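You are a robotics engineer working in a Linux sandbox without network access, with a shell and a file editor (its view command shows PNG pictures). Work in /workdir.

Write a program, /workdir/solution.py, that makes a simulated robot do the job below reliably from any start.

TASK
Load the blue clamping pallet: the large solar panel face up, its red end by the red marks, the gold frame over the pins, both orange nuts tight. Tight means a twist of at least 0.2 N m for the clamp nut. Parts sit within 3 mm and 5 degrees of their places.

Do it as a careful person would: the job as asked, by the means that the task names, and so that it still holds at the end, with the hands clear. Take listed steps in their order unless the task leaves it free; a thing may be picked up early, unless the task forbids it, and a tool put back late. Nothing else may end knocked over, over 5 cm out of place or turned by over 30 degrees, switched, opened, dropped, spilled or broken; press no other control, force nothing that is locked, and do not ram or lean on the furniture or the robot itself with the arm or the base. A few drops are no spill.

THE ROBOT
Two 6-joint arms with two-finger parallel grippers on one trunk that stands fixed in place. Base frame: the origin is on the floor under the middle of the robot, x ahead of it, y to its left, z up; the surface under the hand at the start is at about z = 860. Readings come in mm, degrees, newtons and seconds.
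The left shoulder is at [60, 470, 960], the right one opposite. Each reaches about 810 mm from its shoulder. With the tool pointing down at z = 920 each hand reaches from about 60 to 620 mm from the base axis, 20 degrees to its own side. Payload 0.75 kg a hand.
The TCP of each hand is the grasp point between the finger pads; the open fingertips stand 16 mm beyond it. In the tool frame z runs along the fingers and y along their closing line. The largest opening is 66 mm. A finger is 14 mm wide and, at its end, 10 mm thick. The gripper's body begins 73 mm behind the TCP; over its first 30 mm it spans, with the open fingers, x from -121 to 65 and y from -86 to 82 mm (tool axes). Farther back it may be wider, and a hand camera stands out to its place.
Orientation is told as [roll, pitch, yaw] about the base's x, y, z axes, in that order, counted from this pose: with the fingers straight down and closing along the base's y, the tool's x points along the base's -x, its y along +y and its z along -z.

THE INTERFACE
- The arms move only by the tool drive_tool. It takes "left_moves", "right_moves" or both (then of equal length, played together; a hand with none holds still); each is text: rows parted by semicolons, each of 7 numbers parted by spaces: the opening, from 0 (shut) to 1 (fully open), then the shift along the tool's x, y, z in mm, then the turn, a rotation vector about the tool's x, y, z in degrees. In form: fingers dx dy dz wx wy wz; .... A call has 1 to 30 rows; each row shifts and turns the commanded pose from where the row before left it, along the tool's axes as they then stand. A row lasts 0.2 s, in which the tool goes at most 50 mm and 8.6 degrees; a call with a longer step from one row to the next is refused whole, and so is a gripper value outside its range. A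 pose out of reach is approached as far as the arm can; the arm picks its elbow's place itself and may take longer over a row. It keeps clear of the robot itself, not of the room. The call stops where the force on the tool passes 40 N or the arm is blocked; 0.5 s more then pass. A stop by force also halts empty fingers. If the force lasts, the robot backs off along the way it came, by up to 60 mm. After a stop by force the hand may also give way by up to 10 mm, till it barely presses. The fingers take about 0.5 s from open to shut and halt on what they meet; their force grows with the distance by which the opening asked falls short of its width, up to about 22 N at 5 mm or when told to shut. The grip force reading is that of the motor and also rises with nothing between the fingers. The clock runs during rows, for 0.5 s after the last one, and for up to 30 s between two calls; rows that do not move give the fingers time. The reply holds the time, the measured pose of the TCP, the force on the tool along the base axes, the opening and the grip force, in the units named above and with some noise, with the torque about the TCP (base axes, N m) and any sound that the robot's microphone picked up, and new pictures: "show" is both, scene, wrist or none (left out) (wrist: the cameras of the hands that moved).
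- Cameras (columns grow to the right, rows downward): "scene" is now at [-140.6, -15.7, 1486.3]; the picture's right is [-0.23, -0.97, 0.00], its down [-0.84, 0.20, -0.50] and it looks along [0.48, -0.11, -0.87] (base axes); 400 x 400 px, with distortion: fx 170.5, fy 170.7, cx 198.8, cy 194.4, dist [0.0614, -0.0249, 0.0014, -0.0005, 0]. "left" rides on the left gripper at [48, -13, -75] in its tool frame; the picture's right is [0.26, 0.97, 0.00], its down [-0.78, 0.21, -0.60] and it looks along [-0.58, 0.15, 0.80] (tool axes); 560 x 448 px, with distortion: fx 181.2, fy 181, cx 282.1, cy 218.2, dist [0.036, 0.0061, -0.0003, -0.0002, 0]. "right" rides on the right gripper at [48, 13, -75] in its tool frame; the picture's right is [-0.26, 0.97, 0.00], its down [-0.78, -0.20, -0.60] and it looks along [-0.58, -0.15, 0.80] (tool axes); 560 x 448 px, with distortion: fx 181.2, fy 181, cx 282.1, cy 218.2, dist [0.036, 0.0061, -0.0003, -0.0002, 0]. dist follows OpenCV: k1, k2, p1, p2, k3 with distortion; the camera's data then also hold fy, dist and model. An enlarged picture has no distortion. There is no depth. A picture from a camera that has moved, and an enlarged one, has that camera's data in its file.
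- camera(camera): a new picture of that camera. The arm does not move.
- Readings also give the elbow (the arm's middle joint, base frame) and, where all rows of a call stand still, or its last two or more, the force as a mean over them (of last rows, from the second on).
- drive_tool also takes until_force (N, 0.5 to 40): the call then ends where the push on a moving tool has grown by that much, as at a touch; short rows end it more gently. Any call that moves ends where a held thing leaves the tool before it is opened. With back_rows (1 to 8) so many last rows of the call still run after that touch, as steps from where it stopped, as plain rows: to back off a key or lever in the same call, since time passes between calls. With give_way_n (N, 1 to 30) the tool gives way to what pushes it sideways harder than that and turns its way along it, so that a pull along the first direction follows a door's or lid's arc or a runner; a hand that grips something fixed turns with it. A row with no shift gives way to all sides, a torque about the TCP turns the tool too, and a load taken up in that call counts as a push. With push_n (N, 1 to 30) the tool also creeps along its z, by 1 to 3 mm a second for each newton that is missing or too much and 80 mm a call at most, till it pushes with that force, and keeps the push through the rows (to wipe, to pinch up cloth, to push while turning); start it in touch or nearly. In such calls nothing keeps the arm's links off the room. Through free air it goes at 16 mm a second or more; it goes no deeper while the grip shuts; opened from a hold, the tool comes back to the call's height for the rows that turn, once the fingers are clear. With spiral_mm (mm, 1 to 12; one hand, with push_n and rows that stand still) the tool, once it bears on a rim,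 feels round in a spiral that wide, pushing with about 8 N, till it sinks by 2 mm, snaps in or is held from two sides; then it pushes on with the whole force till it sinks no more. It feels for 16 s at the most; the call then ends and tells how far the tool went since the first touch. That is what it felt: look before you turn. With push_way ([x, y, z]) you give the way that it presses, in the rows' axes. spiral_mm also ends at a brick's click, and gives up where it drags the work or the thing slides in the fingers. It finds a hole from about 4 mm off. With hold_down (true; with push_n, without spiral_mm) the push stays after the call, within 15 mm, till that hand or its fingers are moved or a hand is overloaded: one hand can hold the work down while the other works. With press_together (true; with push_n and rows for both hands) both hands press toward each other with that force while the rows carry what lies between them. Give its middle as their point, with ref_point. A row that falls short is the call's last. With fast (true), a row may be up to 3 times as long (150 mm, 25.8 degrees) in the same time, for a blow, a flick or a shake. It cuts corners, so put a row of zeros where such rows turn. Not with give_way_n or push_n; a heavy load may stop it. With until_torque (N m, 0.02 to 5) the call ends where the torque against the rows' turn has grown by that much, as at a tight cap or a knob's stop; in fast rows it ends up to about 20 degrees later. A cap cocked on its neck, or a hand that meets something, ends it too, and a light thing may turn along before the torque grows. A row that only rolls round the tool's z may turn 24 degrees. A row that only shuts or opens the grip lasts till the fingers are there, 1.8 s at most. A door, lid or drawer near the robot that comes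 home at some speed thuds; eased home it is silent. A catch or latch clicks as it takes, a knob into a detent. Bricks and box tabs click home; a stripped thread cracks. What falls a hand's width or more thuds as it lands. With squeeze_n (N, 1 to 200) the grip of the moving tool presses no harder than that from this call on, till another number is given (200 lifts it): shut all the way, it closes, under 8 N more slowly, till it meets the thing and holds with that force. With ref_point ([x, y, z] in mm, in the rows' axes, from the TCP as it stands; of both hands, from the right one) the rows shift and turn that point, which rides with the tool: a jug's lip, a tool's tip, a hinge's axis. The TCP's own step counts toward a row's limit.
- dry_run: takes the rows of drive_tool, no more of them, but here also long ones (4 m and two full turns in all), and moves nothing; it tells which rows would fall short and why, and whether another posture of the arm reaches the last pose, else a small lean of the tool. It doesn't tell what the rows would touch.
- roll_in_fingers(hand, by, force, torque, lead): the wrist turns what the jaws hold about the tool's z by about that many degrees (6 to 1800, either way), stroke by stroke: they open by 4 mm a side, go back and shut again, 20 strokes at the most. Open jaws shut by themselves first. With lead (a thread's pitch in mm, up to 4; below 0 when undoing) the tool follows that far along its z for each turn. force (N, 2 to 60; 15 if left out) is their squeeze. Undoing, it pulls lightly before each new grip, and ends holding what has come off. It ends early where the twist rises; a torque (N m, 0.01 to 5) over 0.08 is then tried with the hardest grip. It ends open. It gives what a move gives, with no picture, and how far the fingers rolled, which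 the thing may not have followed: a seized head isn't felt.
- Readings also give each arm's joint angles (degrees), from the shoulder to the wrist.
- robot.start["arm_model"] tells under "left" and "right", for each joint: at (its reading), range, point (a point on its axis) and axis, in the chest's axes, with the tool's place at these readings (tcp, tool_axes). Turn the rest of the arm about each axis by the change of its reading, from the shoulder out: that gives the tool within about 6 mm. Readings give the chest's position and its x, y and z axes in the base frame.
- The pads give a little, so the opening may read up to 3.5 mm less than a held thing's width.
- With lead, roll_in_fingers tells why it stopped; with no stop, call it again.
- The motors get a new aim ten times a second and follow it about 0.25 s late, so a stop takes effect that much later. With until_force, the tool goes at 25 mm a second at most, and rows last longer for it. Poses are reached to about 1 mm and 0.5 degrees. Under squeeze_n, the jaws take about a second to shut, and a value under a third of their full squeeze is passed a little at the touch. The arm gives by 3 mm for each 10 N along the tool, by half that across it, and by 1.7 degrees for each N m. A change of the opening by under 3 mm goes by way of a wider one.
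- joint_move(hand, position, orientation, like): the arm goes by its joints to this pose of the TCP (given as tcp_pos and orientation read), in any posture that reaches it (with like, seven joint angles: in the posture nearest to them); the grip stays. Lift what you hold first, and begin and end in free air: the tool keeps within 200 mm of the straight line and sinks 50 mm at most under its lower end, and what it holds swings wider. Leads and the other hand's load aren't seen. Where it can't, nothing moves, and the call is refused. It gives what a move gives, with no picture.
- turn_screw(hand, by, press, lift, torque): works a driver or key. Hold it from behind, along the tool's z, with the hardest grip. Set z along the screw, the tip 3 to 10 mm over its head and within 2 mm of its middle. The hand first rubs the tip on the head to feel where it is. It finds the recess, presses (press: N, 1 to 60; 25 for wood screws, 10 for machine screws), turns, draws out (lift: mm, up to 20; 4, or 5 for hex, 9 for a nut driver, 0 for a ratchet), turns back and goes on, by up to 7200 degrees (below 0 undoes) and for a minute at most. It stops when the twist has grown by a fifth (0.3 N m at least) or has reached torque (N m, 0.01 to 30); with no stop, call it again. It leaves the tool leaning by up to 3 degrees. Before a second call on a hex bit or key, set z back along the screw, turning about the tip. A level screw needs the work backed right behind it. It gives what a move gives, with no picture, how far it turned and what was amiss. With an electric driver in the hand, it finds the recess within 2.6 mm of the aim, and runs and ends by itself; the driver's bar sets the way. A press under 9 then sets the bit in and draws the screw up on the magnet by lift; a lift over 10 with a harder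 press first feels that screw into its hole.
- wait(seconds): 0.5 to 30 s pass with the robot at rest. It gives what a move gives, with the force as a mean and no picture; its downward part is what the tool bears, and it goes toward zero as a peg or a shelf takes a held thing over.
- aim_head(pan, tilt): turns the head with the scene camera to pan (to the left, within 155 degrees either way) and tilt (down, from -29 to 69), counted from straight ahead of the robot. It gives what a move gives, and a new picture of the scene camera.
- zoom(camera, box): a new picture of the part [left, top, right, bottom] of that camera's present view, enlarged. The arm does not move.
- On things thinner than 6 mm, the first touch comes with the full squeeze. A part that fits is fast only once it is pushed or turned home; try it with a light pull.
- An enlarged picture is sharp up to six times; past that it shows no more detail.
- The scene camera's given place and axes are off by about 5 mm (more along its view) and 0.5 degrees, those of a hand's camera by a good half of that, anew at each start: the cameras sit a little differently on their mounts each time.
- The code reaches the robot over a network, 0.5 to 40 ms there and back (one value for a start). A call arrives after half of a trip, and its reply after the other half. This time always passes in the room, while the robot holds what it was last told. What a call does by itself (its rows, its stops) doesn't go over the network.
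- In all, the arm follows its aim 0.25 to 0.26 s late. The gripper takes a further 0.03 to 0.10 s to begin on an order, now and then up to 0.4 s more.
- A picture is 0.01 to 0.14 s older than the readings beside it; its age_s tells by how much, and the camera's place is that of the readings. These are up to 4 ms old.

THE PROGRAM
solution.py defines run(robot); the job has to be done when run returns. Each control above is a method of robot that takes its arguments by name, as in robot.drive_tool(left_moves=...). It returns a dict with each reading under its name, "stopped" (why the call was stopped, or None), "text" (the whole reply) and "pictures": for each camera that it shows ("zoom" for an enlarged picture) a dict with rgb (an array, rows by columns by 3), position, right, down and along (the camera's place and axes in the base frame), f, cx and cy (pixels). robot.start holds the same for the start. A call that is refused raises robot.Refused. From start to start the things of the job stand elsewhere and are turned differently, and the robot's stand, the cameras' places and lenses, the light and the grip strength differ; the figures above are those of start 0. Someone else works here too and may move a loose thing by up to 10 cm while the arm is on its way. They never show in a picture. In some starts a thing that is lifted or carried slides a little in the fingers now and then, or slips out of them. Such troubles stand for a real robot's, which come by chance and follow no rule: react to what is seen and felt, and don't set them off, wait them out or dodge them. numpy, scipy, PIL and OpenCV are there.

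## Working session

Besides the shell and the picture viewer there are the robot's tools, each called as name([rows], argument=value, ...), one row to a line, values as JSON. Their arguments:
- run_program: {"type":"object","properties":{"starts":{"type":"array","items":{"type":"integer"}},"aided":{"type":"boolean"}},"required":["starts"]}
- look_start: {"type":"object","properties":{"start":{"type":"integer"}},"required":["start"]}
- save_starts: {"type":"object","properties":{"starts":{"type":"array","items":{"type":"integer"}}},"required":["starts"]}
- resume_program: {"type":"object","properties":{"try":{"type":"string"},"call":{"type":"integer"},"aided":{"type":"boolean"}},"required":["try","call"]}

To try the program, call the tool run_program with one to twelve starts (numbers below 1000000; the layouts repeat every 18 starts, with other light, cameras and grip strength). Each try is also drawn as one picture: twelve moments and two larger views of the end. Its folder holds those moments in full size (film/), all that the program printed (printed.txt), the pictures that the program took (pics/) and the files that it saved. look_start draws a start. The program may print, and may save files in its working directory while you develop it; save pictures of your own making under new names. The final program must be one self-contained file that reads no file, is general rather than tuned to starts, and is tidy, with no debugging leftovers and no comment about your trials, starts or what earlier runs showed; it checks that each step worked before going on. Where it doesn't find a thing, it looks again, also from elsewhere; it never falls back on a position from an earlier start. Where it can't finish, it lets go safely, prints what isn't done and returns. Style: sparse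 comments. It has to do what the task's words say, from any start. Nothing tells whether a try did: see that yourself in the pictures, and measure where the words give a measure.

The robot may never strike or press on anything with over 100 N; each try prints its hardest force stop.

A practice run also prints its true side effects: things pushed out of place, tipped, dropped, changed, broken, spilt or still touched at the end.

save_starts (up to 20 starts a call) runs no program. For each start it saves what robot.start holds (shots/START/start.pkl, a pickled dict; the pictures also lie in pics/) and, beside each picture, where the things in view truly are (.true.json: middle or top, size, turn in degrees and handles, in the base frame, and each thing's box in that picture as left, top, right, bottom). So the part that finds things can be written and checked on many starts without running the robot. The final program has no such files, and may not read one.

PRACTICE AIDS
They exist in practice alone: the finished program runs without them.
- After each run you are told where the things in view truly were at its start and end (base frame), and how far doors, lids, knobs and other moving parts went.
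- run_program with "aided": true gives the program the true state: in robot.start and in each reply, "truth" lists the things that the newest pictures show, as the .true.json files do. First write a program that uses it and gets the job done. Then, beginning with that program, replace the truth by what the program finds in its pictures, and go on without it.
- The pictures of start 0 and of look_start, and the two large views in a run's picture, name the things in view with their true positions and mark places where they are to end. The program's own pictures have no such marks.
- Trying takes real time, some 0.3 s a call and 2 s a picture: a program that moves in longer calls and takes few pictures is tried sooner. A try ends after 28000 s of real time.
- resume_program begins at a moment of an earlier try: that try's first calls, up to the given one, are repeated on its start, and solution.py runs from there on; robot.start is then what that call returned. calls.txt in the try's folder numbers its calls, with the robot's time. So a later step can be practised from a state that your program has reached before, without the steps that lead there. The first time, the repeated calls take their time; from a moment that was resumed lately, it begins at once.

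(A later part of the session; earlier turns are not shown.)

```bash
cd /workdir && ls && cat src/a_geom.py && cat src/b_vision.py
```

```text
ba.py
ba2.py
ba3.py
dv.py
kin.py
mont.py
pics
refine.py
runs
s2.py
s3.py
shots
solution.py
src
start0
sysid.py
t1.py
tab.py
tmp
"""Load the clamping pallet: solar panel, clamp frame, two nuts."""
import itertools

import cv2
import numpy as np
from scipy.spatial.transform import Rotation

TABLE = 860.0
TIP = 16.0
OPENING = 66.0
SIDE = {"left": 1, "right": -1}
DOWN = np.diag([-1.0, 1.0, -1.0])


class Trouble(Exception):
    pass


# ---------------------------------------------------------------- geometry

def turn(vec):
    return Rotation.from_rotvec(vec, degrees=True).as_matrix()


def rotvec(R):
    return Rotation.from_matrix(R[:3, :3]).as_rotvec(degrees=True)


def pose(p=(0, 0, 0), R=None):
    T = np.eye(4)
    T[:3, 3] = p
    if R is not None:
        T[:3, :3] = R
    return T


def flat(x, y, z, yaw=0.0):
    return pose((x, y, z), turn((0, 0, yaw)))


def twist(v):
    return pose(v[:3], turn(v[3:]))


def untwist(T):
    return np.r_[T[:3, 3], rotvec(T)]


def inv(T):
    return pose(-T[:3, :3].T @ T[:3, 3], T[:3, :3].T)


def carry(T, points):
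    return np.asarray(points, float) @ T[:3, :3].T + T[:3, 3]


def shifted(T, by):
    return pose(T[:3, 3] + by, T[:3, :3])


def yaw_of(T):
    return np.degrees(np.arctan2(T[1, 0], T[0, 0]))


def tilt_of(T):
    return np.degrees(np.arccos(np.clip(T[2, 2], -1, 1)))


def wrap(angle):
    return (angle + 180) % 360 - 180


def unit(v):
    return v / np.maximum(np.linalg.norm(v, axis=-1, keepdims=True), 1e-9)


def corners(box):
    return np.array(list(itertools.product(box[0:2], box[2:4], box[4:6])), float)


# ---------------------------------------------------------------- shapes of the parts

BLUE, RED, GOLD, ORANGE, COPPER, DARK, OTHER, UNSURE = range(8)


class Shape:
    """Coloured boxes (x0, x1, y0, y1, z0, z1, colour), with z = 0 at the part's underside."""

    def __init__(self, boxes, colours, level):
        self.boxes = np.array(boxes, float)
        self.colours = colours
        self.level = level
        self.corners = np.vstack([corners(b) for b in self.boxes])
        points, ways = [], []
        for box in self.boxes[self.boxes[:, 6] != UNSURE]:
            c = corners(box)
            for a, b in itertools.combinations(c, 2):
                length = np.linalg.norm(b - a)
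                if np.count_nonzero(b - a) == 1 and length > 4:
                    steps = np.linspace(1.2, length - 1.2, int(length / 1.5))
                    points += [a + (b - a) * s / length for s in steps]
                    ways += [(b - a) / length] * len(steps)
        self.points, self.ways = np.array(points), np.array(ways)

    def colour_along(self, eye, rays):
        rays = np.where(np.abs(rays) < 1e-9, 1e-9, rays)[:, None]
        eye = np.atleast_2d(eye)[:, None]
        a, b = (self.boxes[:, 0:6:2] - eye) / rays, (self.boxes[:, 1:6:2] - eye) / rays
        enter, leave = np.minimum(a, b).max(2), np.maximum(a, b).min(2)
        enter[enter > leave] = np.inf
        return np.where(np.isfinite(enter.min(1)), self.boxes[enter.argmin(1), 6], OTHER).astype(int)

    def outline(self, eye):
        """Edge points seen from the eye, each with its direction into a known colour, and that colour."""
        rays = self.points - eye
        across = unit(np.cross(unit(rays), self.ways))
        seen = [self.colour_along(eye, rays + across * s) for s in (-1.0, -0.004, 0.004, 1.0)]
        edge = (seen[0] == seen[1]) & (seen[2] == seen[3]) & (seen[1] != seen[2])
        edge &= (seen[1] != UNSURE) & (seen[2] != UNSURE)
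        first, second = np.isin(seen[1], self.colours), np.isin(seen[2], self.colours)
        keep = edge & (first | second)
        first &= ~second | (seen[1] < seen[2])
        inward = np.where(first[:, None], -across, across)
        return self.points[keep], self.ways[keep], inward[keep], np.where(first, seen[1], seen[2])[keep]

    def plan(self, points):
        eyes = np.c_[points, np.full(len(points), 100.0)]
        return self.colour_along(eyes, np.tile([0, 0, -1.0], (len(points), 1)))


class Disc:
    """An upright knurled cylinder with a bore."""

    colours = (ORANGE,)

    def __init__(self, radius, height):
        self.radius, self.level = radius, height
        self.boxes = np.array([(-radius, radius, -radius, radius, 0, height, ORANGE)])
        a = np.radians(np.arange(0, 360, 2.5))
        self.ring = np.c_[np.cos(a), np.sin(a), 0 * a]
        self.corners = np.vstack([self.ring[::9] * radius + (0, 0, z) for z in (0, height)])

    def outline(self, eye):
        near = self.ring @ eye > self.radius
        points = self.ring * self.radius + np.outer(~near, (0, 0, self.level))
        ways = np.cross((0, 0, 1), self.ring)
        across = unit(np.cross(points - eye, ways))
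        inward = across * np.sign((across * ((0, 0, self.level / 2) - points)).sum(1))[:, None]
        return points, ways, inward, np.full(len(points), ORANGE)

    def plan(self, points):
        return np.where(np.linalg.norm(points, axis=1) < self.radius + 1, ORANGE, OTHER)


def mirrored(box, x=True, y=True):
    return [(*sorted((box[0] * i, box[1] * i)), *sorted((box[2] * j, box[3] * j)), *box[4:])
            for i in ((1, -1) if x else (1,)) for j in ((1, -1) if y else (1,))]


STUD_X, STUD_TOP, PAD_TOP, COLLAR_TOP = 61.4, 36.0, 18.0, 20.0
KEY = (48.2, 18.0)
PALLET_BOXES = (
    [(-77.9, 77.9, -42.35, 42.35, 0.2, 10, BLUE), (-34, 34, -17, 17, 10, 17.85, OTHER), (44.5, 52, 14, 22, 10, 28, UNSURE)]
    + mirrored((-52.2, -30, 31.15, 40.8, 10, 10.1, RED), x=False)
    + mirrored((40.7, 44.2, -29.3, 29.3, 10, 19, OTHER), y=False) + mirrored((26.3, 44.2, 25.8, 29.3, 10, 19, OTHER))
    + mirrored((40.4, 44.6, -29.7, 29.7, 18, 21, UNSURE), y=False) + mirrored((25.8, 44.6, 25.4, 29.7, 18, 21, UNSURE))
    + mirrored((53, 70, -8.5, 8.5, 10, 21, UNSURE), y=False) + mirrored((57.5, 65.5, -4, 4, 20, 37, UNSURE), y=False))
PANEL_COVER = [(-43, 43, -28, 28, 17, 23, UNSURE)]
FRAME_COVER = [(-75.5, 75.5, -29.5, 29.5, 20, 30, UNSURE)]
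NUT_COVER = mirrored((48, 75, -13.5, 13.5, 29, 48, UNSURE), y=False)
PALLET = Shape(PALLET_BOXES, (BLUE, RED), 10)
PALLET_WITH_PANEL = Shape(PALLET_BOXES + PANEL_COVER, (BLUE, RED), 10)
PALLET_WITH_FRAME = Shape(PALLET_BOXES + FRAME_COVER + NUT_COVER, (BLUE, RED), 10)
FRAME_BOXES = mirrored((40.6, 73.9, -27.85, 27.85, 0, 8, GOLD), y=False) + mirrored((-40.6, 40.6, 20.95, 27.85, 0, 8, GOLD), x=False)
FRAME = Shape(FRAME_BOXES, (GOLD,), 8)
PANEL = Shape([(-40, 40, -25, 25, 0, 3, OTHER), (-31.6, 31.6, -22.4, 22.4, 3, 3.01, BLUE), (-40, -32.2, -25, 25, 3, 3.01, RED),
               (33.7, 38.8, -9.2, 9.2, 3, 3.02, COPPER), (-38.8, -33.7, -9.2, 9.2, 3, 3.02, COPPER)], (BLUE, RED, COPPER), 3)
NUT = Disc(12.3, 14.0)

# One finger, from the middle of its tip's inner edge: across, outward, along the tool.
FINGER_TIP = np.array([(5.1, 0, 0), (-5.1, 0, 0), (5.1, 1.4, 0), (-14.1, 2.5, -30), (11.2, 2.5, -30), (11.2, 14.5, -30)])
FINGER_HULLS = [np.vstack([FINGER_TIP, [(-20, 4, -47), (15, 4, -44), (15, 20, -44), (-20, 20, -47)]]),
                np.array([(x, y, z) for y in (3, 23) for x, z in ((15, -41), (22, -45), (26, -52), (23, -64), (-25, -64), (-20, -45))]),
                corners((-25, 21, 3, 24, -80, -62))]


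# ---------------------------------------------------------------- pictures

def camera_pose(pic):
    axes = np.c_[pic["right"], pic["down"], pic["along"]]
    return pose(pic["position"], Rotation.from_matrix(axes).as_matrix())


class View:
    """A picture with its colour masks; `at` is the camera's pose in the frame that things are sought in."""

    def __init__(self, pic, at):
        self.pic, self.at = pic, at
        self.rgb = pic["rgb"].astype(np.float32)
        few = self.rgb[::4, ::4].reshape(-1, 3)
        grey = few[(few.max(1) < 1.45 * few.min(1)) & (few.max(1) < 245) & (few.min(1) > 50)]
        if len(grey) > 200:
            self.rgb /= np.median(grey / grey.mean(1, keepdims=True), 0)
        r, g, b = np.log(cv2.GaussianBlur(self.rgb, (0, 0), 0.7) + 12).transpose(2, 0, 1)
        u, v = r - g, g - b
        light = self.rgb.mean(2)
        self.masks = {BLUE: (u + v < -0.42) & (v < -0.1), RED: (u > 0.55) & (v < 0.3), GOLD: (u < 0.36) & (v > 0.5),
                      ORANGE: (u > 0.3) & (v > 0.28), COPPER: (u < 0.45) & (u + v > 0.35) & (v > 0.2),
                      DARK: light < 0.5 * np.percentile(light, 90)}
        self.hidden = np.zeros(light.shape, np.uint8)

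    def project(self, points):
        return project(self.pic, carry(inv(self.at), points))

    def hide(self, points, margin=3):
        uv = np.clip(self.project(points), -5000, 5000)
        hull = cv2.convexHull(np.round(uv).astype(np.int32))
        cv2.fillConvexPoly(self.hidden, hull, 1)
        cv2.polylines(self.hidden, [hull], True, 1, 2 * int(margin))

    def sample(self, image, uv, outside=0.0):
        uv = uv.astype(np.float32)
        return cv2.remap(np.asarray(image, np.float32), uv[..., 0], uv[..., 1], cv2.INTER_LINEAR,
                         borderMode=cv2.BORDER_CONSTANT, borderValue=outside)

    def colour_at(self, points):
        uv = self.project(points)[None]
        seen = self.sample(self.hidden, uv, 1.0)[0] == 0
        return self.sample(self.rgb, uv)[0][seen]

    def edges(self, uv, inward, colours, reach):
        """How far along `inward` the colour begins, to a fraction of a pixel; nan where no edge shows."""
        steps = np.arange(-reach - 3, reach + 4.0)
        line = uv[:, None] + inward[:, None] * steps[:, None]
        inside = np.zeros(line.shape[:2])
        for colour in set(colours):
            inside[colours == colour] = self.sample(self.masks[colour], line[colours == colour])
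        inside[self.sample(self.hidden, line, 1.0) > 0] = np.nan
        n = len(steps) - 6
        rise = sum(inside[:, 3 + k:3 + k + n] - inside[:, 3 - k:3 - k + n] for k in (1, 2, 3)) / 3
        rise = np.nan_to_num(rise, nan=-1.0) - 0.3 * np.abs(steps[3:-3]) / (reach + 1)
        offset = steps[3:-3][rise.argmax(1)]
        found = rise.max(1) > 0.45
        span = np.linspace(-3, 3, 13)
        for _ in range(2):
            rgb = self.sample(self.rgb, uv[:, None] + inward[:, None] * (offset[:, None] + span)[..., None])
            first, change = rgb[:, :2].mean(1), rgb[:, -2:].mean(1) - rgb[:, :2].mean(1)
            share = np.einsum("nkc,nc->nk", rgb - first[:, None], change) / ((change ** 2).sum(1, keepdims=True) + 1)
            offset = offset + np.clip(3.25 - 0.5 * np.clip(share, 0, 1).sum(1), -2, 2)
        return np.where(found & (np.linalg.norm(change, axis=1) > 20), offset, np.nan)


def project(pic, points):
    xy = points[..., :2] / np.maximum(points[..., 2:], 1.0)
    if pic.get("dist") is not None:
        r2 = np.minimum((xy ** 2).sum(-1, keepdims=True), 4.0)
        xy = xy * (1 + pic["dist"][0] * r2 + pic["dist"][1] * r2 ** 2)
    return xy * (pic["f"], pic.get("fy", pic["f"])) + (pic["cx"], pic["cy"])


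def match_edges(view, shape, T, reach):
    points, ways, inward, colours = shape.outline(carry(inv(T), view.at[:3, 3]))
    uv = view.project(carry(T, points))
    normal = unit(view.project(carry(T, points + 0.2 * ways)) - uv)[:, ::-1] * (1, -1)
    normal *= np.sign(((view.project(carry(T, points + 0.2 * inward)) - uv) * normal).sum(1))[:, None]
    seen = view.sample(view.hidden, uv[:, None] + normal[:, None] * [[-3], [3]], 1.0).max(1) == 0
    if not seen.any():
        return points[seen], uv[seen], normal[seen], np.zeros(0)
    points, uv, normal = points[seen], uv[seen], normal[seen]
    offset = view.edges(uv, normal, colours[seen], reach)
    return points, uv + normal * offset[:, None], normal, offset


class Fit:
    """The pose of a shape whose outline lies best on the pictures' edges."""

    def __init__(self, views, shape, guess, doubt=(15, 15, 15, 6, 6, 8), reaches=(20, 12, 6, 3, 3)):
        T, stiffness = guess, np.diag(1 / np.square(doubt, dtype=float))
        self.T, self.count, self.share, self.spread = guess, 0, 0.0, np.array(doubt, float)
        for reach in reaches:
            matches = [(view, *match_edges(view, shape, T, reach)[:3]) for view in views]

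            def misses(at):
                return np.concatenate([((v.project(carry(at, p)) - uv) * n).sum(1) for v, p, uv, n in matches])

            if np.isfinite(misses(T)).sum() < 12:
                return
            for width in (1.0, 0.6, 0.35, 0.25):
                miss = misses(T)
                found = np.isfinite(miss)
                slope = np.stack([(misses(T @ twist(0.01 * e)) - miss)[found] / 0.01 for e in np.eye(6)], 1)
                weight = 1 / (1 + (miss[found] / max(0.6, reach * width * 0.6)) ** 2) ** 2 / max(2.0, reach ** 2 / 4)
                normal = slope.T @ (slope * weight[:, None]) + stiffness
                pull = slope.T @ (weight * miss[found]) + stiffness @ untwist(inv(guess) @ T)
                T = T @ twist(-np.linalg.solve(normal, pull))
        good = np.abs(np.nan_to_num(misses(T), nan=9.0)) < max(1.2, views[0].pic["f"] / 250)
        self.T, self.count, self.share = T, int(good.sum()), float(good.mean())
        self.spread = np.sqrt(np.diag(np.linalg.inv(normal)))


def search(views, shape, area, level, yaws=range(0, 360, 5), count=1, cell=2.0):
    """Best places (score, pose) of a shape lying at `level` within area (x0, x1, y0, y1), by its colours."""
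    half = int((np.linalg.norm(shape.corners[:, :2], axis=1).max() + 10) / cell)
    xs, ys = (np.arange(area[k] - half * cell, area[k + 1] + half * cell + 1, cell) for k in (0, 2))
    ground = np.stack(np.meshgrid(xs, ys, [level + shape.level], indexing="ij"), -1)[:, :, 0]
    seen, maps = 0, dict.fromkeys(shape.colours, 0)
    for view in views:
        uv = view.project(ground)
        clear = 1 - view.sample(view.hidden, uv, 1.0)
        seen = seen + clear
        for colour in maps:
            maps[colour] = maps[colour] + clear * view.sample(view.masks[colour], uv)
    grid = np.stack(np.meshgrid(*[np.arange(-half, half + 1) * cell] * 2, indexing="ij"), -1)
    plan = shape.plan(grid.reshape(-1, 2)).reshape(grid.shape[:2])
    best = np.full((len(xs) - 2 * half, len(ys) - 2 * half), -9.0)
    best_yaw = np.zeros_like(best)
    layers = []
    for colour, weight in zip(shape.colours, np.array([1.0, 0.4, 0.15]) / sum([1.0, 0.4, 0.15][:len(maps)])):
        body = (plan == colour).astype(np.float32)
        rim = cv2.dilate(body, np.ones((9, 9))) * (1 - cv2.dilate(body, np.ones((3, 3)))) * (plan != UNSURE)
        has = maps[colour] / np.maximum(seen, 1)
        layers += [(has, (1.3 * body - rim) * weight / body.sum()), (np.minimum(seen, 1), -0.3 * body * weight / body.sum())]
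    for yaw in yaws:
        spin = cv2.getRotationMatrix2D((half, half), float(yaw), 1.0)
        score = sum(cv2.matchTemplate(np.float32(image), cv2.warpAffine(np.float32(kernel), spin, kernel.shape), cv2.TM_CCORR)
                    for image, kernel in layers)
        best_yaw[score > best] = yaw
        best = np.maximum(best, score)
    places = []
    for _ in range(count):
        i, j = np.unravel_index(best.argmax(), best.shape)
        places.append((best[i, j], flat(xs[i + half], ys[j + half], level, best_yaw[i, j])))
        gap = int(min(half, 20 / cell))
        best[max(0, i - gap):i + gap + 1, max(0, j - gap):j + gap + 1] = -9
    return places


def finger_points(points, side, width):
    return (points + (0, width / 2, TIP)) * (1, side, 1)


class FingerTips:
    """The outlines of both fingertips as the hand's own camera sees them, in the tool frame."""

    def __init__(self, width):
        rows = []
        for side in (1, -1):
            c = finger_points(FINGER_TIP, side, width)
            for a, b, first, last, n in ((0, 1, 0.15, 0.85, 24), (1, 3, 0.05, 0.8, 30), (2, 5, 0.05, 0.8, 30)):
                rows += [(c[a] + (c[b] - c[a]) * s, unit(c[b] - c[a]), c.mean(0)) for s in np.linspace(first, last, n)]
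        self.points, self.ways, self.middles = np.array(rows).transpose(1, 0, 2)

    def outline(self, eye):
        across = unit(np.cross(self.points - eye, self.ways))
        inward = across * np.sign((across * (self.middles - self.points)).sum(1))[:, None]
        return self.points, self.ways, inward, np.full(len(inward), DARK)


def nominal_mount(hand):
    along = unit(np.array([-0.5772, 0.1535 * SIDE[hand], 0.802]))
    right = unit(np.cross(along, (0, 0, 1)))
    return pose((48, -12.75 * SIDE[hand], -75), np.c_[right, np.cross(along, right), along])
```

```bash
cd /workdir && cat src/dev_base.py src/exp.py src/z_log.py dv.py tab.py mont.py; python3 tab.py
```

```text
import numpy as np, pickle, json, cv2
from scipy.spatial.transform import Rotation as Rot
np.set_printoptions(precision=2,suppress=True,linewidth=200)
R0=np.diag([-1.,1,-1])
def rz(a): return Rot.from_euler('z',a,degrees=True).as_matrix()
def rv(v): return Rot.from_rotvec(v,degrees=True).as_matrix()
def logr(R): return Rot.from_matrix(R).as_rotvec(degrees=True)
def tool(yaw,pitch=0,roll=0): return Rot.from_euler('xyz',[roll,pitch,yaw],degrees=True).as_matrix()@R0
LOG=[]
class Arm:
    def __init__(s,robot,h):
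        s.robot=robot;s.h=h;s.grip=1.;s.take(robot.start)
    def take(s,r):
        h=s.h;s.r=r
        s.p=np.array(r[h+'_tcp_pos']);s.R=Rot.from_euler('xyz',r[h+'_orientation'],degrees=True).as_matrix()@R0
        s.f=np.array(r[h+'_ft_force']);s.w=r[h+'_width'];s.q=np.array(r[h+'_joint angles'])
        return r
    def show(s,tag=''):
        r=s.r;h=s.h
        print(tag,r['clock'],r[h+'_tcp_pos'],r[h+'_orientation'],r[h+'_ft_force'],r[h+'_wrist_torque'],r[h+'_width'],r[h+'_gripper_force'],r['stopped'])
    def rows(s,dp,dR,step=35,astep=7,n=None):
        # dp base frame, dR in tool frame
        w=logr(dR);n=n or max(1,int(np.ceil(max(np.linalg.norm(dp)/step,np.linalg.norm(w)/astep))))
        out=[];R=s.R.copy()
        for i in range(n):
            out.append([s.grip,*(R.T@dp/n),*(w/n)]);R=R@rv(w/n)
        return out
    def drive(s,rows,**k):
        for i in range(0,len(rows),30):
            t=';'.join(' '.join('%.3f'%v for v in row) for row in rows[i:i+30])
            r=s.take(s.robot.drive_tool(**{s.h+'_moves':t},**k))
            if r['stopped']: break
        return r
    def goto(s,p,R=None,step=35,n=None,**k):
        R=s.R if R is None else R
        return s.drive(s.rows(np.array(p,float)-s.p,s.R.T@R,step,n=n),**k)
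    def shift(s,dp,step=35,**k): return s.goto(s.p+np.array(dp,float),None,step,**k)
    def fingers(s,g,n=3,**k):
        s.grip=g;return s.drive([[g,0,0,0,0,0,0]]*n,**k)
    def rec(s,tag,pic):
        LOG.append(dict(tag=tag,h=s.h,p=s.p.copy(),R=s.R.copy(),w=s.w,q=s.q.copy(),pic=pic));return pic
    def pic(s,tag=''):
        r=s.robot.camera(camera=s.h);return s.rec(tag,r['pictures'][s.h])
    def zoom(s,box,tag=''):
        r=s.robot.zoom(camera=s.h,box=[int(round(b)) for b in box]);return s.rec(tag,r['pictures']['zoom'])
def proj(pic,P):
    P=np.atleast_2d(P)-pic['position'];c=np.stack([P@pic['right'],P@pic['down'],P@pic['along']],1)
    x=c[:,:2]/c[:,2:];d=pic.get('dist')
    if d is not None:
        r2=(x**2).sum(1,keepdims=True);x=x*(1+d[0]*r2+d[1]*r2**2)
    return x*pic['f']+[pic['cx'],pic['cy']]
def box_round(pic,P,m=10):
    u=proj(pic,P);lo=u.min(0)-m;hi=u.max(0)+m;H,W=pic['rgb'].shape[:2]
    return [max(0,lo[0]),max(0,lo[1]),min(W,hi[0]),min(H,hi[1])]
def save(): pickle.dump(LOG,open('log.pkl','wb'))
def truth(r,name): return [t for t in r['truth'] if t['name']==name]
def run(robot):
    L=Arm(robot,'left');A=Arm(robot,'right');rng=np.random.default_rng(1)
    c=np.array(truth(robot.start,'clamping pallet')[0]['centre'])
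    N=[np.array(t['centre']) for t in truth(robot.start,'clamp nut')]
    A.goto([300,-400,1080],tool(30));L.zoom([170,120,390,295])
    L.goto([*(N[0][:2]-rz(-20)[:2,0]*110),1000],tool(-20));L.goto([*L.p[:2],895],tool(-20,-10))
    pic=L.pic();L.zoom(box_round(pic,[N[0]],45));L.zoom(box_round(pic,[N[0]],30))
    L.goto([*L.p[:2],980])
    for i in range(22):
        yaw=-170+i*11 ;R=tool(yaw,*rng.uniform(-8,8,2))
        p=c+rz(yaw)@[30,0,0]+[*rng.uniform(-30,30,2),0];p[2]=rng.uniform(940,1020)
        L.goto(p,R);L.pic('big')
    L.goto([*(c+rz(-50)@[30,0,0])[:2],960],tool(-50))
    for i in range(70):
        d=rng.normal(size=3)*rng.choice([1,2,5]);w=rng.normal(size=3)*rng.choice([0,0,.7])
        d-=(L.R.T@(L.p-[*(c+rz(-50)@[30,0,0])[:2],960]))*.2
        L.drive([[1,*d,*w]]+[[1,0,0,0,0,0,0]]*(i%2),show='wrist')

import pickle as _pk
class _Rec:
    def __init__(s,robot):
        s._r=robot;s.start=robot.start;s.Refused=robot.Refused;s.log=[('start',{},robot.start)]
    def __getattr__(s,n):
        f=getattr(s._r,n)
        def g(**k):
            r=f(**k);s.log.append((n,k,r));return r
        return g
_run=run
def run(robot):
    rec=_Rec(robot)
    try: _run(rec)
    finally: _pk.dump(rec.log,open('calls.pkl','wb'))
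import pickle,json,sys,time,glob
exec(open('/workdir/src/a_geom.py').read()+open('/workdir/src/b_vision.py').read())
from mont import mont
np.set_printoptions(precision=2,suppress=True,linewidth=200)
def draw(view,items,scale=1):
    im=np.clip(view.rgb[...,::-1],0,255).astype(np.uint8).copy()
    im[view.hidden>0]=(im[view.hidden>0]*.7+np.array([60,0,60])).astype(np.uint8)
    if scale!=1: im=cv2.resize(im,None,fx=scale,fy=scale,interpolation=cv2.INTER_CUBIC)
    for shape,T in items:
        p,uv,n,off=match_edges(view,shape,T,3)
        for q,o in zip(view.project(carry(T,p)),off):
            cv2.circle(im,tuple(int(round(v)) for v in (q+.5)*scale-.5),1,(0,255,0) if abs(o)<1.2 else (0,255,255) if np.isfinite(o) else (0,0,255),-1)
    return im
def hide_fingers(v,tool,w):
    for s in(1,-1):
        for h in FINGER_HULLS: v.hide(carry(tool,finger_points(h,s,w)),2+v.pic['f']/120)
import json,pickle,glob,sys
for s in range(18):
    T={}
    for c in ['scene','left','right']:
        for t in json.load(open(f'shots/{s}/pics/000_{c}.true.json'))['things']:
            T[(t['name'],tuple(t['centre']))]=t
    d=pickle.load(open(f'shots/{s}/start.pkl','rb'))
    print('==',s,d['left_tcp_pos'],d['right_tcp_pos'],d['head pan, tilt'],d['pictures']['scene']['position'], d['chest position'])
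    for k,t in sorted(T.items()):
        if any(w in k[0] for w in ['clamp ','clamping','solar','board','stop button']) and 'switch' not in k[0]:
            print('  ',k[0],t['centre'],t.get('size'),t.get('yaw'),t.get('tilt'),t.get('foot_top_z'))
    print('   others:',sorted(set(k[0] for k in T if not any(w in k[0] for w in ['clamp','solar','board','button','switch']))))
import sys,cv2,numpy as np
def mont(files,out,cols=2,h=None):
    ims=[cv2.imread(f) if isinstance(f,str) else f for f in files]
    if h: ims=[cv2.resize(i,(int(i.shape[1]*h/i.shape[0]),h),interpolation=cv2.INTER_AREA if h<i.shape[0] else cv2.INTER_CUBIC) for i in ims]
    H=max(i.shape[0] for i in ims);W=max(i.shape[1] for i in ims)
    rows=(len(ims)+cols-1)//cols
    o=np.zeros((rows*H,cols*W,3),np.uint8)
    for k,i in enumerate(ims):
        o[k//cols*H:k//cols*H+i.shape[0],k%cols*W:k%cols*W+i.shape[1]]=i
    cv2.imwrite(out,o)
if __name__=='__main__':
    mont(sys.argv[4:],sys.argv[1],int(sys.argv[2]),int(sys.argv[3]) or None)
== 0 [260.7, 127.7, 1073.6] [312.4, -165.3, 1072.2] [-13.3, 60.2] [-140.6  -15.7 1486.3] [-0.9, -0.6, 959.6]
   clamp frame [420.0, 52.0, 864.0] [148.0, 56.0, 8.0] -8.0 0 [860.0, 868.0]
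   clamp nut [434.0, 196.0, 867.0] [25.0, 25.0, 14.0] -55.0 0 [860.0, 874.0]
   clamp nut [450.0, 145.0, 867.0] [25.0, 25.0, 14.0] 6.0 0 [860.0, 874.0]
   clamping pallet [358.0, -75.0, 878.0] [156.0, 85.0, 36.0] 7.0 0 [860.0, 896.0]
   emergency stop button [575.0, -130.0, 939.0] None None None None
   large solar panel [311.0, -206.0, 875.0] [80.0, 50.0, 3.0] -82.0 22 [862.0, 889.0]
   ribbed parts board [338.0, -259.0, 867.0] [150.0, 100.0, 14.0] -92.0 0 [860.0, 874.0]
   others: ['antistatic brush', 'ink pad', 'rubber stamp', 'wiping sponge']
== 1 [299.6, 190.5, 1137.1] [274.5, -93.9, 1114.5] [8.5, 52.3] [-130.8   11.4 1496.3] [-0.5, 0.4, 960.1]
   clamp frame [551.0, 50.0, 864.0] [148.0, 56.0, 8.0] 79.0 0 [860.0, 868.0]
   clamp nut [447.0, 208.0, 867.0] [25.0, 25.0, 14.0] -37.0 0 [860.0, 874.0]
   clamp nut [573.0, 273.0, 867.0] [25.0, 25.0, 14.0] -64.0 0 [860.0, 874.0]
   clamping pallet [426.0, 39.0, 878.0] [156.0, 85.0, 36.0] -78.0 0 [860.0, 896.0]
   emergency stop button [675.0, -30.0, 939.0] None None None None
   large solar panel [403.0, -198.0, 872.0] [80.0, 50.0, 3.0] 76.0 19 [860.0, 884.0]
   ribbed parts board [453.0, -185.0, 867.0] [150.0, 100.0, 14.0] -116.0 0 [860.0, 874.0]
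   others: ['wiping sponge']
== 2 [277.2, 220.4, 1139.4] [280.0, -69.8, 1071.7] [1.4, 53.2] [-130.9    1.9 1495.1] [-0.8, 0.7, 959.4]
   clamp frame [350.0, 107.0, 864.0] [148.0, 56.0, 8.0] 71.0 0 [860.0, 868.0]
   clamp nut [343.0, 241.0, 867.0] [25.0, 25.0, 14.0] 117.0 0 [860.0, 874.0]
   clamp nut [410.0, 249.0, 867.0] [25.0, 25.0, 14.0] -102.0 0 [860.0, 874.0]
   clamping pallet [501.0, 54.0, 878.0] [156.0, 85.0, 36.0] 81.0 0 [860.0, 896.0]
   emergency stop button [625.0, -30.0, 939.0] None None None None
   large solar panel [494.0, -188.0, 864.0] [80.0, 50.0, 3.0] 20.0 3 [860.0, 868.0]
   ribbed parts board [407.0, -216.0, 867.0] [150.0, 100.0, 14.0] -83.0 0 [860.0, 874.0]
   others: ['ink pad', 'rubber stamp', 'wiping sponge']
== 3 [262.8, 121.4, 1072.7] [275.6, -93.7, 1071.3] [-10.8, 48.8] [-128.   -15.1 1501.1] [-0.8, 0.7, 960.4]
   clamp frame [411.0, 69.0, 864.0] [148.0, 56.0, 8.0] -11.0 0 [860.0, 868.0]
   clamp nut [395.0, 197.0, 867.0] [25.0, 25.0, 14.0] 176.0 0 [860.0, 874.0]
   clamp nut [461.0, 155.0, 867.0] [25.0, 25.0, 14.0] -3.0 0 [860.0, 874.0]
   clamping pallet [373.0, -68.0, 878.0] [156.0, 85.0, 36.0] 17.0 0 [860.0, 896.0]
   emergency stop button [575.0, -130.0, 939.0] None None None None
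   large solar panel [308.0, -323.0, 875.0] [80.0, 50.0, 3.0] 61.0 13 [865.0, 886.0]
   ribbed parts board [331.0, -283.0, 867.0] [150.0, 100.0, 14.0] -92.0 0 [860.0, 874.0]
   others: ['ink pad', 'rubber stamp', 'wiping sponge']
== 4 [296.6, 192.8, 1102.7] [275.6, -87.2, 1073.0] [-0.2, 38.6] [-1.1830e+02 -4.0000e-01  1.5163e+03] [-0.8, -0.1, 959.9]
   clamp frame [565.0, 171.0, 864.0] [148.0, 56.0, 8.0] 179.0 0 [860.0, 868.0]
   clamp nut [423.0, 270.0, 867.0] [25.0, 25.0, 14.0] -144.0 0 [860.0, 874.0]
   clamp nut [489.0, 254.0, 867.0] [25.0, 25.0, 14.0] 125.0 0 [860.0, 874.0]
   clamping pallet [552.0, -3.0, 878.0] [156.0, 85.0, 36.0] -124.0 0 [860.0, 896.0]
   large solar panel [457.0, -212.0, 871.0] [80.0, 50.0, 3.0] -21.0 12 [860.0, 883.0]
   ribbed parts board [504.0, -215.0, 867.0] [150.0, 100.0, 14.0] -88.0 0 [860.0, 874.0]
   others: []
== 5 [388.4, 309.5, 1073.1] [288.8, -23.7, 1071.3] [10.9, 53.5] [-132.7   14.3 1494.7] [-0.0, -0.8, 959.3]
   clamp frame [425.0, 211.0, 864.0] [148.0, 56.0, 8.0] 174.0 0 [860.0, 868.0]
   clamp nut [287.0, 230.0, 867.0] [25.0, 25.0, 14.0] 169.0 0 [860.0, 874.0]
   clamp nut [333.0, 290.0, 867.0] [25.0, 25.0, 14.0] 87.0 0 [860.0, 874.0]
   clamping pallet [332.0, 39.0, 878.0] [156.0, 85.0, 36.0] -114.0 0 [860.0, 896.0]
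   emergency stop button [575.0, -30.0, 939.0] None None None None
   large solar panel [338.0, -197.0, 869.0] [80.0, 50.0, 3.0] 114.0 14 [860.0, 879.0]
   ribbed parts board [393.0, -202.0, 867.0] [150.0, 100.0, 14.0] -78.0 0 [860.0, 874.0]
   others: ['ink pad', 'rubber stamp', 'wiping sponge']
== 6 [311.8, 281.2, 1156.2] [289.4, -24.4, 1072.0] [0.9, 62.9] [-1.4210e+02  1.1000e+00  1.4831e+03] [-0.8, -0.7, 961.0]
   clamp frame [446.0, 162.0, 864.0] [148.0, 56.0, 8.0] 88.0 0 [860.0, 868.0]
   clamp nut [288.0, 258.0, 867.0] [25.0, 25.0, 14.0] 15.0 0 [860.0, 874.0]
   clamp nut [382.0, 231.0, 867.0] [25.0, 25.0, 14.0] 74.0 0 [860.0, 874.0]
   clamping pallet [336.0, 29.0, 878.0] [156.0, 85.0, 36.0] 105.0 0 [860.0, 896.0]
   emergency stop button [575.0, -80.0, 939.0] None None None None
   large solar panel [383.0, -160.0, 875.0] [80.0, 50.0, 3.0] 35.0 0 [874.0, 877.0]
   ribbed parts board [362.0, -202.0, 867.0] [150.0, 100.0, 14.0] -101.0 0 [860.0, 874.0]
   others: ['ink pad', 'rubber stamp', 'wiping sponge']
== 7 [393.6, 292.3, 1073.0] [277.2, -85.8, 1099.9] [-1.1, 52.3] [-130.1   -1.5 1496.2] [-0.1, 0.0, 959.8]
   clamp frame [399.0, 165.0, 864.0] [148.0, 56.0, 8.0] -12.0 0 [860.0, 868.0]
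   clamp nut [346.0, 281.0, 867.0] [25.0, 25.0, 14.0] 21.0 0 [860.0, 874.0]
   clamp nut [409.0, 273.0, 867.0] [25.0, 25.0, 14.0] 26.0 0 [860.0, 874.0]
   clamping pallet [323.0, -24.0, 878.0] [156.0, 85.0, 36.0] -77.0 0 [860.0, 896.0]
   emergency stop button [575.0, -80.0, 939.0] None None None None
   large solar panel [471.0, -213.0, 861.0] [80.0, 50.0, 3.0] -93.0 0 [860.0, 863.0]
   ribbed parts board [360.0, -210.0, 867.0] [150.0, 100.0, 14.0] -90.0 0 [860.0, 874.0]
   others: ['ink pad', 'rubber stamp', 'wiping sponge']
== 8 [265.8, 117.8, 1123.6] [268.8, -109.4, 1071.1] [-6.9, 57.0] [-135.6   -8.6 1490.1] [-0.1, -0.0, 960.4]
   clamp frame [508.0, 84.0, 864.0] [148.0, 56.0, 8.0] -9.0 0 [860.0, 868.0]
   clamp nut [445.0, 210.0, 867.0] [25.0, 25.0, 14.0] 85.0 0 [860.0, 874.0]
   clamp nut [551.0, 226.0, 867.0] [25.0, 25.0, 14.0] -142.0 0 [860.0, 874.0]
   clamping pallet [471.0, -78.0, 878.0] [156.0, 85.0, 36.0] -103.0 0 [860.0, 896.0]
   emergency stop button [675.0, -130.0, 939.0] None None None None
   large solar panel [449.0, -280.0, 869.0] [80.0, 50.0, 3.0] 99.0 13 [860.0, 878.0]
   ribbed parts board [513.0, -289.0, 867.0] [150.0, 100.0, 14.0] -67.0 0 [860.0, 874.0]
   others: ['wiping sponge']
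== 9 [315.4, 274.8, 1103.8] [286.2, -32.4, 1073.5] [8.0, 39.5] [-119.8   12.2 1514.7] [1.0, -0.5, 960.6]
   clamp frame [478.0, 246.0, 864.0] [148.0, 56.0, 8.0] 16.0 0 [860.0, 868.0]
   clamp nut [399.0, 375.0, 867.0] [25.0, 25.0, 14.0] -143.0 0 [860.0, 874.0]
   clamp nut [494.0, 444.0, 867.0] [25.0, 25.0, 14.0] 171.0 0 [860.0, 874.0]
   clamping pallet [474.0, 65.0, 878.0] [156.0, 85.0, 36.0] 15.0 0 [860.0, 896.0]
   emergency stop button [675.0, 20.0, 939.0] None None None None
   large solar panel [428.0, -95.0, 871.0] [80.0, 50.0, 3.0] -149.0 12 [860.0, 881.0]
   ribbed parts board [492.0, -122.0, 867.0] [150.0, 100.0, 14.0] -71.0 0 [860.0, 874.0]
   others: ['ink pad', 'rubber stamp', 'wiping sponge']
== 10 [406.4, 368.6, 1105.0] [288.3, -32.7, 1072.2] [8.4, 44.8] [-124.    12.4 1506.8] [-0.2, -0.1, 958.8]
   clamp frame [450.0, 203.0, 864.0] [148.0, 56.0, 8.0] 1.0 0 [860.0, 868.0]
   clamp nut [335.0, 314.0, 867.0] [25.0, 25.0, 14.0] 50.0 0 [860.0, 874.0]
   clamp nut [400.0, 368.0, 867.0] [25.0, 25.0, 14.0] -64.0 0 [860.0, 874.0]
   clamping pallet [418.0, 18.0, 878.0] [156.0, 85.0, 36.0] -40.0 0 [860.0, 896.0]
   emergency stop button [625.0, -30.0, 939.0] None None None None
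   large solar panel [527.0, -206.0, 861.0] [80.0, 50.0, 3.0] 85.0 0 [860.0, 863.0]
   ribbed parts board [410.0, -160.0, 867.0] [150.0, 100.0, 14.0] -90.0 0 [860.0, 874.0]
   others: ['ink pad', 'rubber stamp', 'wiping sponge']
== 11 [277.1, 219.6, 1130.0] [289.4, -13.0, 1071.4] [0.6, 58.9] [-1.3720e+02  7.0000e-01  1.4878e+03] [-0.3, -0.3, 960.3]
   clamp frame [397.0, 192.0, 864.0] [148.0, 56.0, 8.0] -4.0 0 [860.0, 868.0]
   clamp nut [343.0, 325.0, 867.0] [25.0, 25.0, 14.0] 64.0 0 [860.0, 874.0]
   clamp nut [396.0, 259.0, 867.0] [25.0, 25.0, 14.0] -177.0 0 [860.0, 874.0]
   clamping pallet [377.0, 45.0, 878.0] [156.0, 85.0, 36.0] -86.0 0 [860.0, 896.0]
   emergency stop button [625.0, -30.0, 939.0] None None None None
   large solar panel [382.0, -181.0, 865.0] [80.0, 50.0, 3.0] 126.0 4 [860.0, 869.0]
   ribbed parts board [454.0, -143.0, 867.0] [150.0, 100.0, 14.0] -88.0 0 [860.0, 874.0]
   others: ['ink pad', 'rubber stamp', 'wiping sponge']
== 12 [299.6, 190.0, 1113.6] [288.2, -38.8, 1070.9] [-0.1, 55.0] [-1.3290e+02 -1.0000e-01  1.4927e+03] [0.6, -0.2, 961.4]
   clamp frame [417.0, 184.0, 864.0] [148.0, 56.0, 8.0] 149.0 0 [860.0, 868.0]
   clamp nut [294.0, 137.0, 867.0] [25.0, 25.0, 14.0] -153.0 0 [860.0, 874.0]
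   clamp nut [304.0, 218.0, 867.0] [25.0, 25.0, 14.0] 65.0 0 [860.0, 874.0]
   clamping pallet [407.0, 51.0, 878.0] [156.0, 85.0, 36.0] -176.0 0 [860.0, 896.0]
   emergency stop button [575.0, 20.0, 939.0] None None None None
   large solar panel [281.0, -129.0, 864.0] [80.0, 50.0, 3.0] -149.0 4 [860.0, 869.0]
   ribbed parts board [362.0, -121.0, 867.0] [150.0, 100.0, 14.0] -84.0 0 [860.0, 874.0]
   others: ['ink pad', 'rubber stamp', 'wiping sponge']
== 13 [305.1, 180.8, 1105.2] [274.3, -93.3, 1072.4] [-3.4, 56.9] [-135.2   -4.2 1490.2] [0.2, 1.2, 960.4]
   clamp frame [369.0, 163.0, 864.0] [148.0, 56.0, 8.0] 166.0 0 [860.0, 868.0]
   clamp nut [354.0, 253.0, 867.0] [25.0, 25.0, 14.0] -78.0 0 [860.0, 874.0]
   clamp nut [446.0, 257.0, 867.0] [25.0, 25.0, 14.0] -7.0 0 [860.0, 874.0]
   clamping pallet [373.0, -23.0, 878.0] [156.0, 85.0, 36.0] -39.0 0 [860.0, 896.0]
   emergency stop button [575.0, -80.0, 939.0] None None None None
   large solar panel [379.0, -253.0, 875.0] [80.0, 50.0, 3.0] -50.0 0 [874.0, 877.0]
   ribbed parts board [394.0, -236.0, 867.0] [150.0, 100.0, 14.0] -85.0 0 [860.0, 874.0]
   others: ['ink pad', 'rubber stamp', 'wiping sponge']
== 14 [333.2, 254.1, 1073.9] [288.7, -29.9, 1071.6] [0.0, 51.9] [-1.2960e+02  1.0000e-01  1.4967e+03] [0.8, 0.5, 959.9]
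   clamp frame [356.0, 230.0, 864.0] [148.0, 56.0, 8.0] -130.0 0 [860.0, 868.0]
   clamp nut [454.0, 384.0, 867.0] [25.0, 25.0, 14.0] 73.0 0 [860.0, 874.0]
   clamp nut [466.0, 239.0, 867.0] [25.0, 25.0, 14.0] -75.0 0 [860.0, 874.0]
   clamping pallet [389.0, 36.0, 878.0] [156.0, 85.0, 36.0] 106.0 0 [860.0, 896.0]
   emergency stop button [575.0, -30.0, 939.0] None None None None
   large solar panel [399.0, -192.0, 864.0] [80.0, 50.0, 3.0] -99.0 5 [860.0, 869.0]
   ribbed parts board [325.0, -190.0, 867.0] [150.0, 100.0, 14.0] -83.0 0 [860.0, 874.0]
   others: ['ink pad', 'rubber stamp', 'wiping sponge']
== 15 [310.6, 167.1, 1072.8] [281.0, -69.6, 1097.0] [-9.7, 50.3] [-128.5  -13.4 1498.2] [0.1, 0.3, 959.1]
   clamp frame [386.0, 104.0, 864.0] [148.0, 56.0, 8.0] 14.0 0 [860.0, 868.0]
   clamp nut [265.0, 230.0, 867.0] [25.0, 25.0, 14.0] 162.0 0 [860.0, 874.0]
   clamp nut [455.0, 251.0, 867.0] [25.0, 25.0, 14.0] 51.0 0 [860.0, 874.0]
   clamping pallet [401.0, -69.0, 878.0] [156.0, 85.0, 36.0] 64.0 0 [860.0, 896.0]
   emergency stop button [575.0, -130.0, 939.0] None None None None
   large solar panel [340.0, -280.0, 866.0] [80.0, 50.0, 3.0] 66.0 9 [860.0, 871.0]
   ribbed parts board [393.0, -298.0, 867.0] [150.0, 100.0, 14.0] -114.0 0 [860.0, 874.0]
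   others: ['ink pad', 'wiping sponge']
== 16 [293.0, 300.3, 1151.5] [396.4, -470.4, 1036.4] [10.4, 38.8] [-119.9   16.  1515.9] [0.4, -0.4, 959.8]
   clamp frame [351.0, 278.0, 864.0] [148.0, 56.0, 8.0] 160.0 0 [860.0, 868.0]
   clamp nut [372.0, 414.0, 867.0] [25.0, 25.0, 14.0] 83.0 0 [860.0, 874.0]
   clamp nut [475.0, 316.0, 867.0] [25.0, 25.0, 14.0] -120.0 0 [860.0, 874.0]
   clamping pallet [376.0, 121.0, 878.0] [156.0, 85.0, 36.0] -148.0 0 [860.0, 896.0]
   emergency stop button [575.0, 20.0, 939.0] None None None None
   large solar panel [400.0, -38.0, 869.0] [80.0, 50.0, 3.0] -92.0 11 [860.0, 879.0]
   ribbed parts board [363.0, -96.0, 867.0] [150.0, 100.0, 14.0] -59.0 0 [860.0, 874.0]
   others: ['ink pad', 'pass bin', 'rubber stamp']
== 17 [313.4, 279.5, 1161.7] [378.5, -645.8, 1059.8] [11.3, 46.0] [-125.6   16.3 1505.1] [-0.2, -0.3, 959.8]
   clamp frame [411.0, 193.0, 864.0] [148.0, 56.0, 8.0] -93.0 0 [860.0, 868.0]
   clamp nut [398.0, 346.0, 867.0] [25.0, 25.0, 14.0] 97.0 0 [860.0, 874.0]
   clamp nut [480.0, 262.0, 867.0] [25.0, 25.0, 14.0] 179.0 0 [860.0, 874.0]
   clamping pallet [426.0, 0.0, 878.0] [156.0, 85.0, 36.0] -89.0 0 [860.0, 896.0]
   large solar panel [510.0, -144.0, 861.0] [80.0, 50.0, 3.0] 102.0 0 [860.0, 863.0]
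   others: ['rubber stamp']
```

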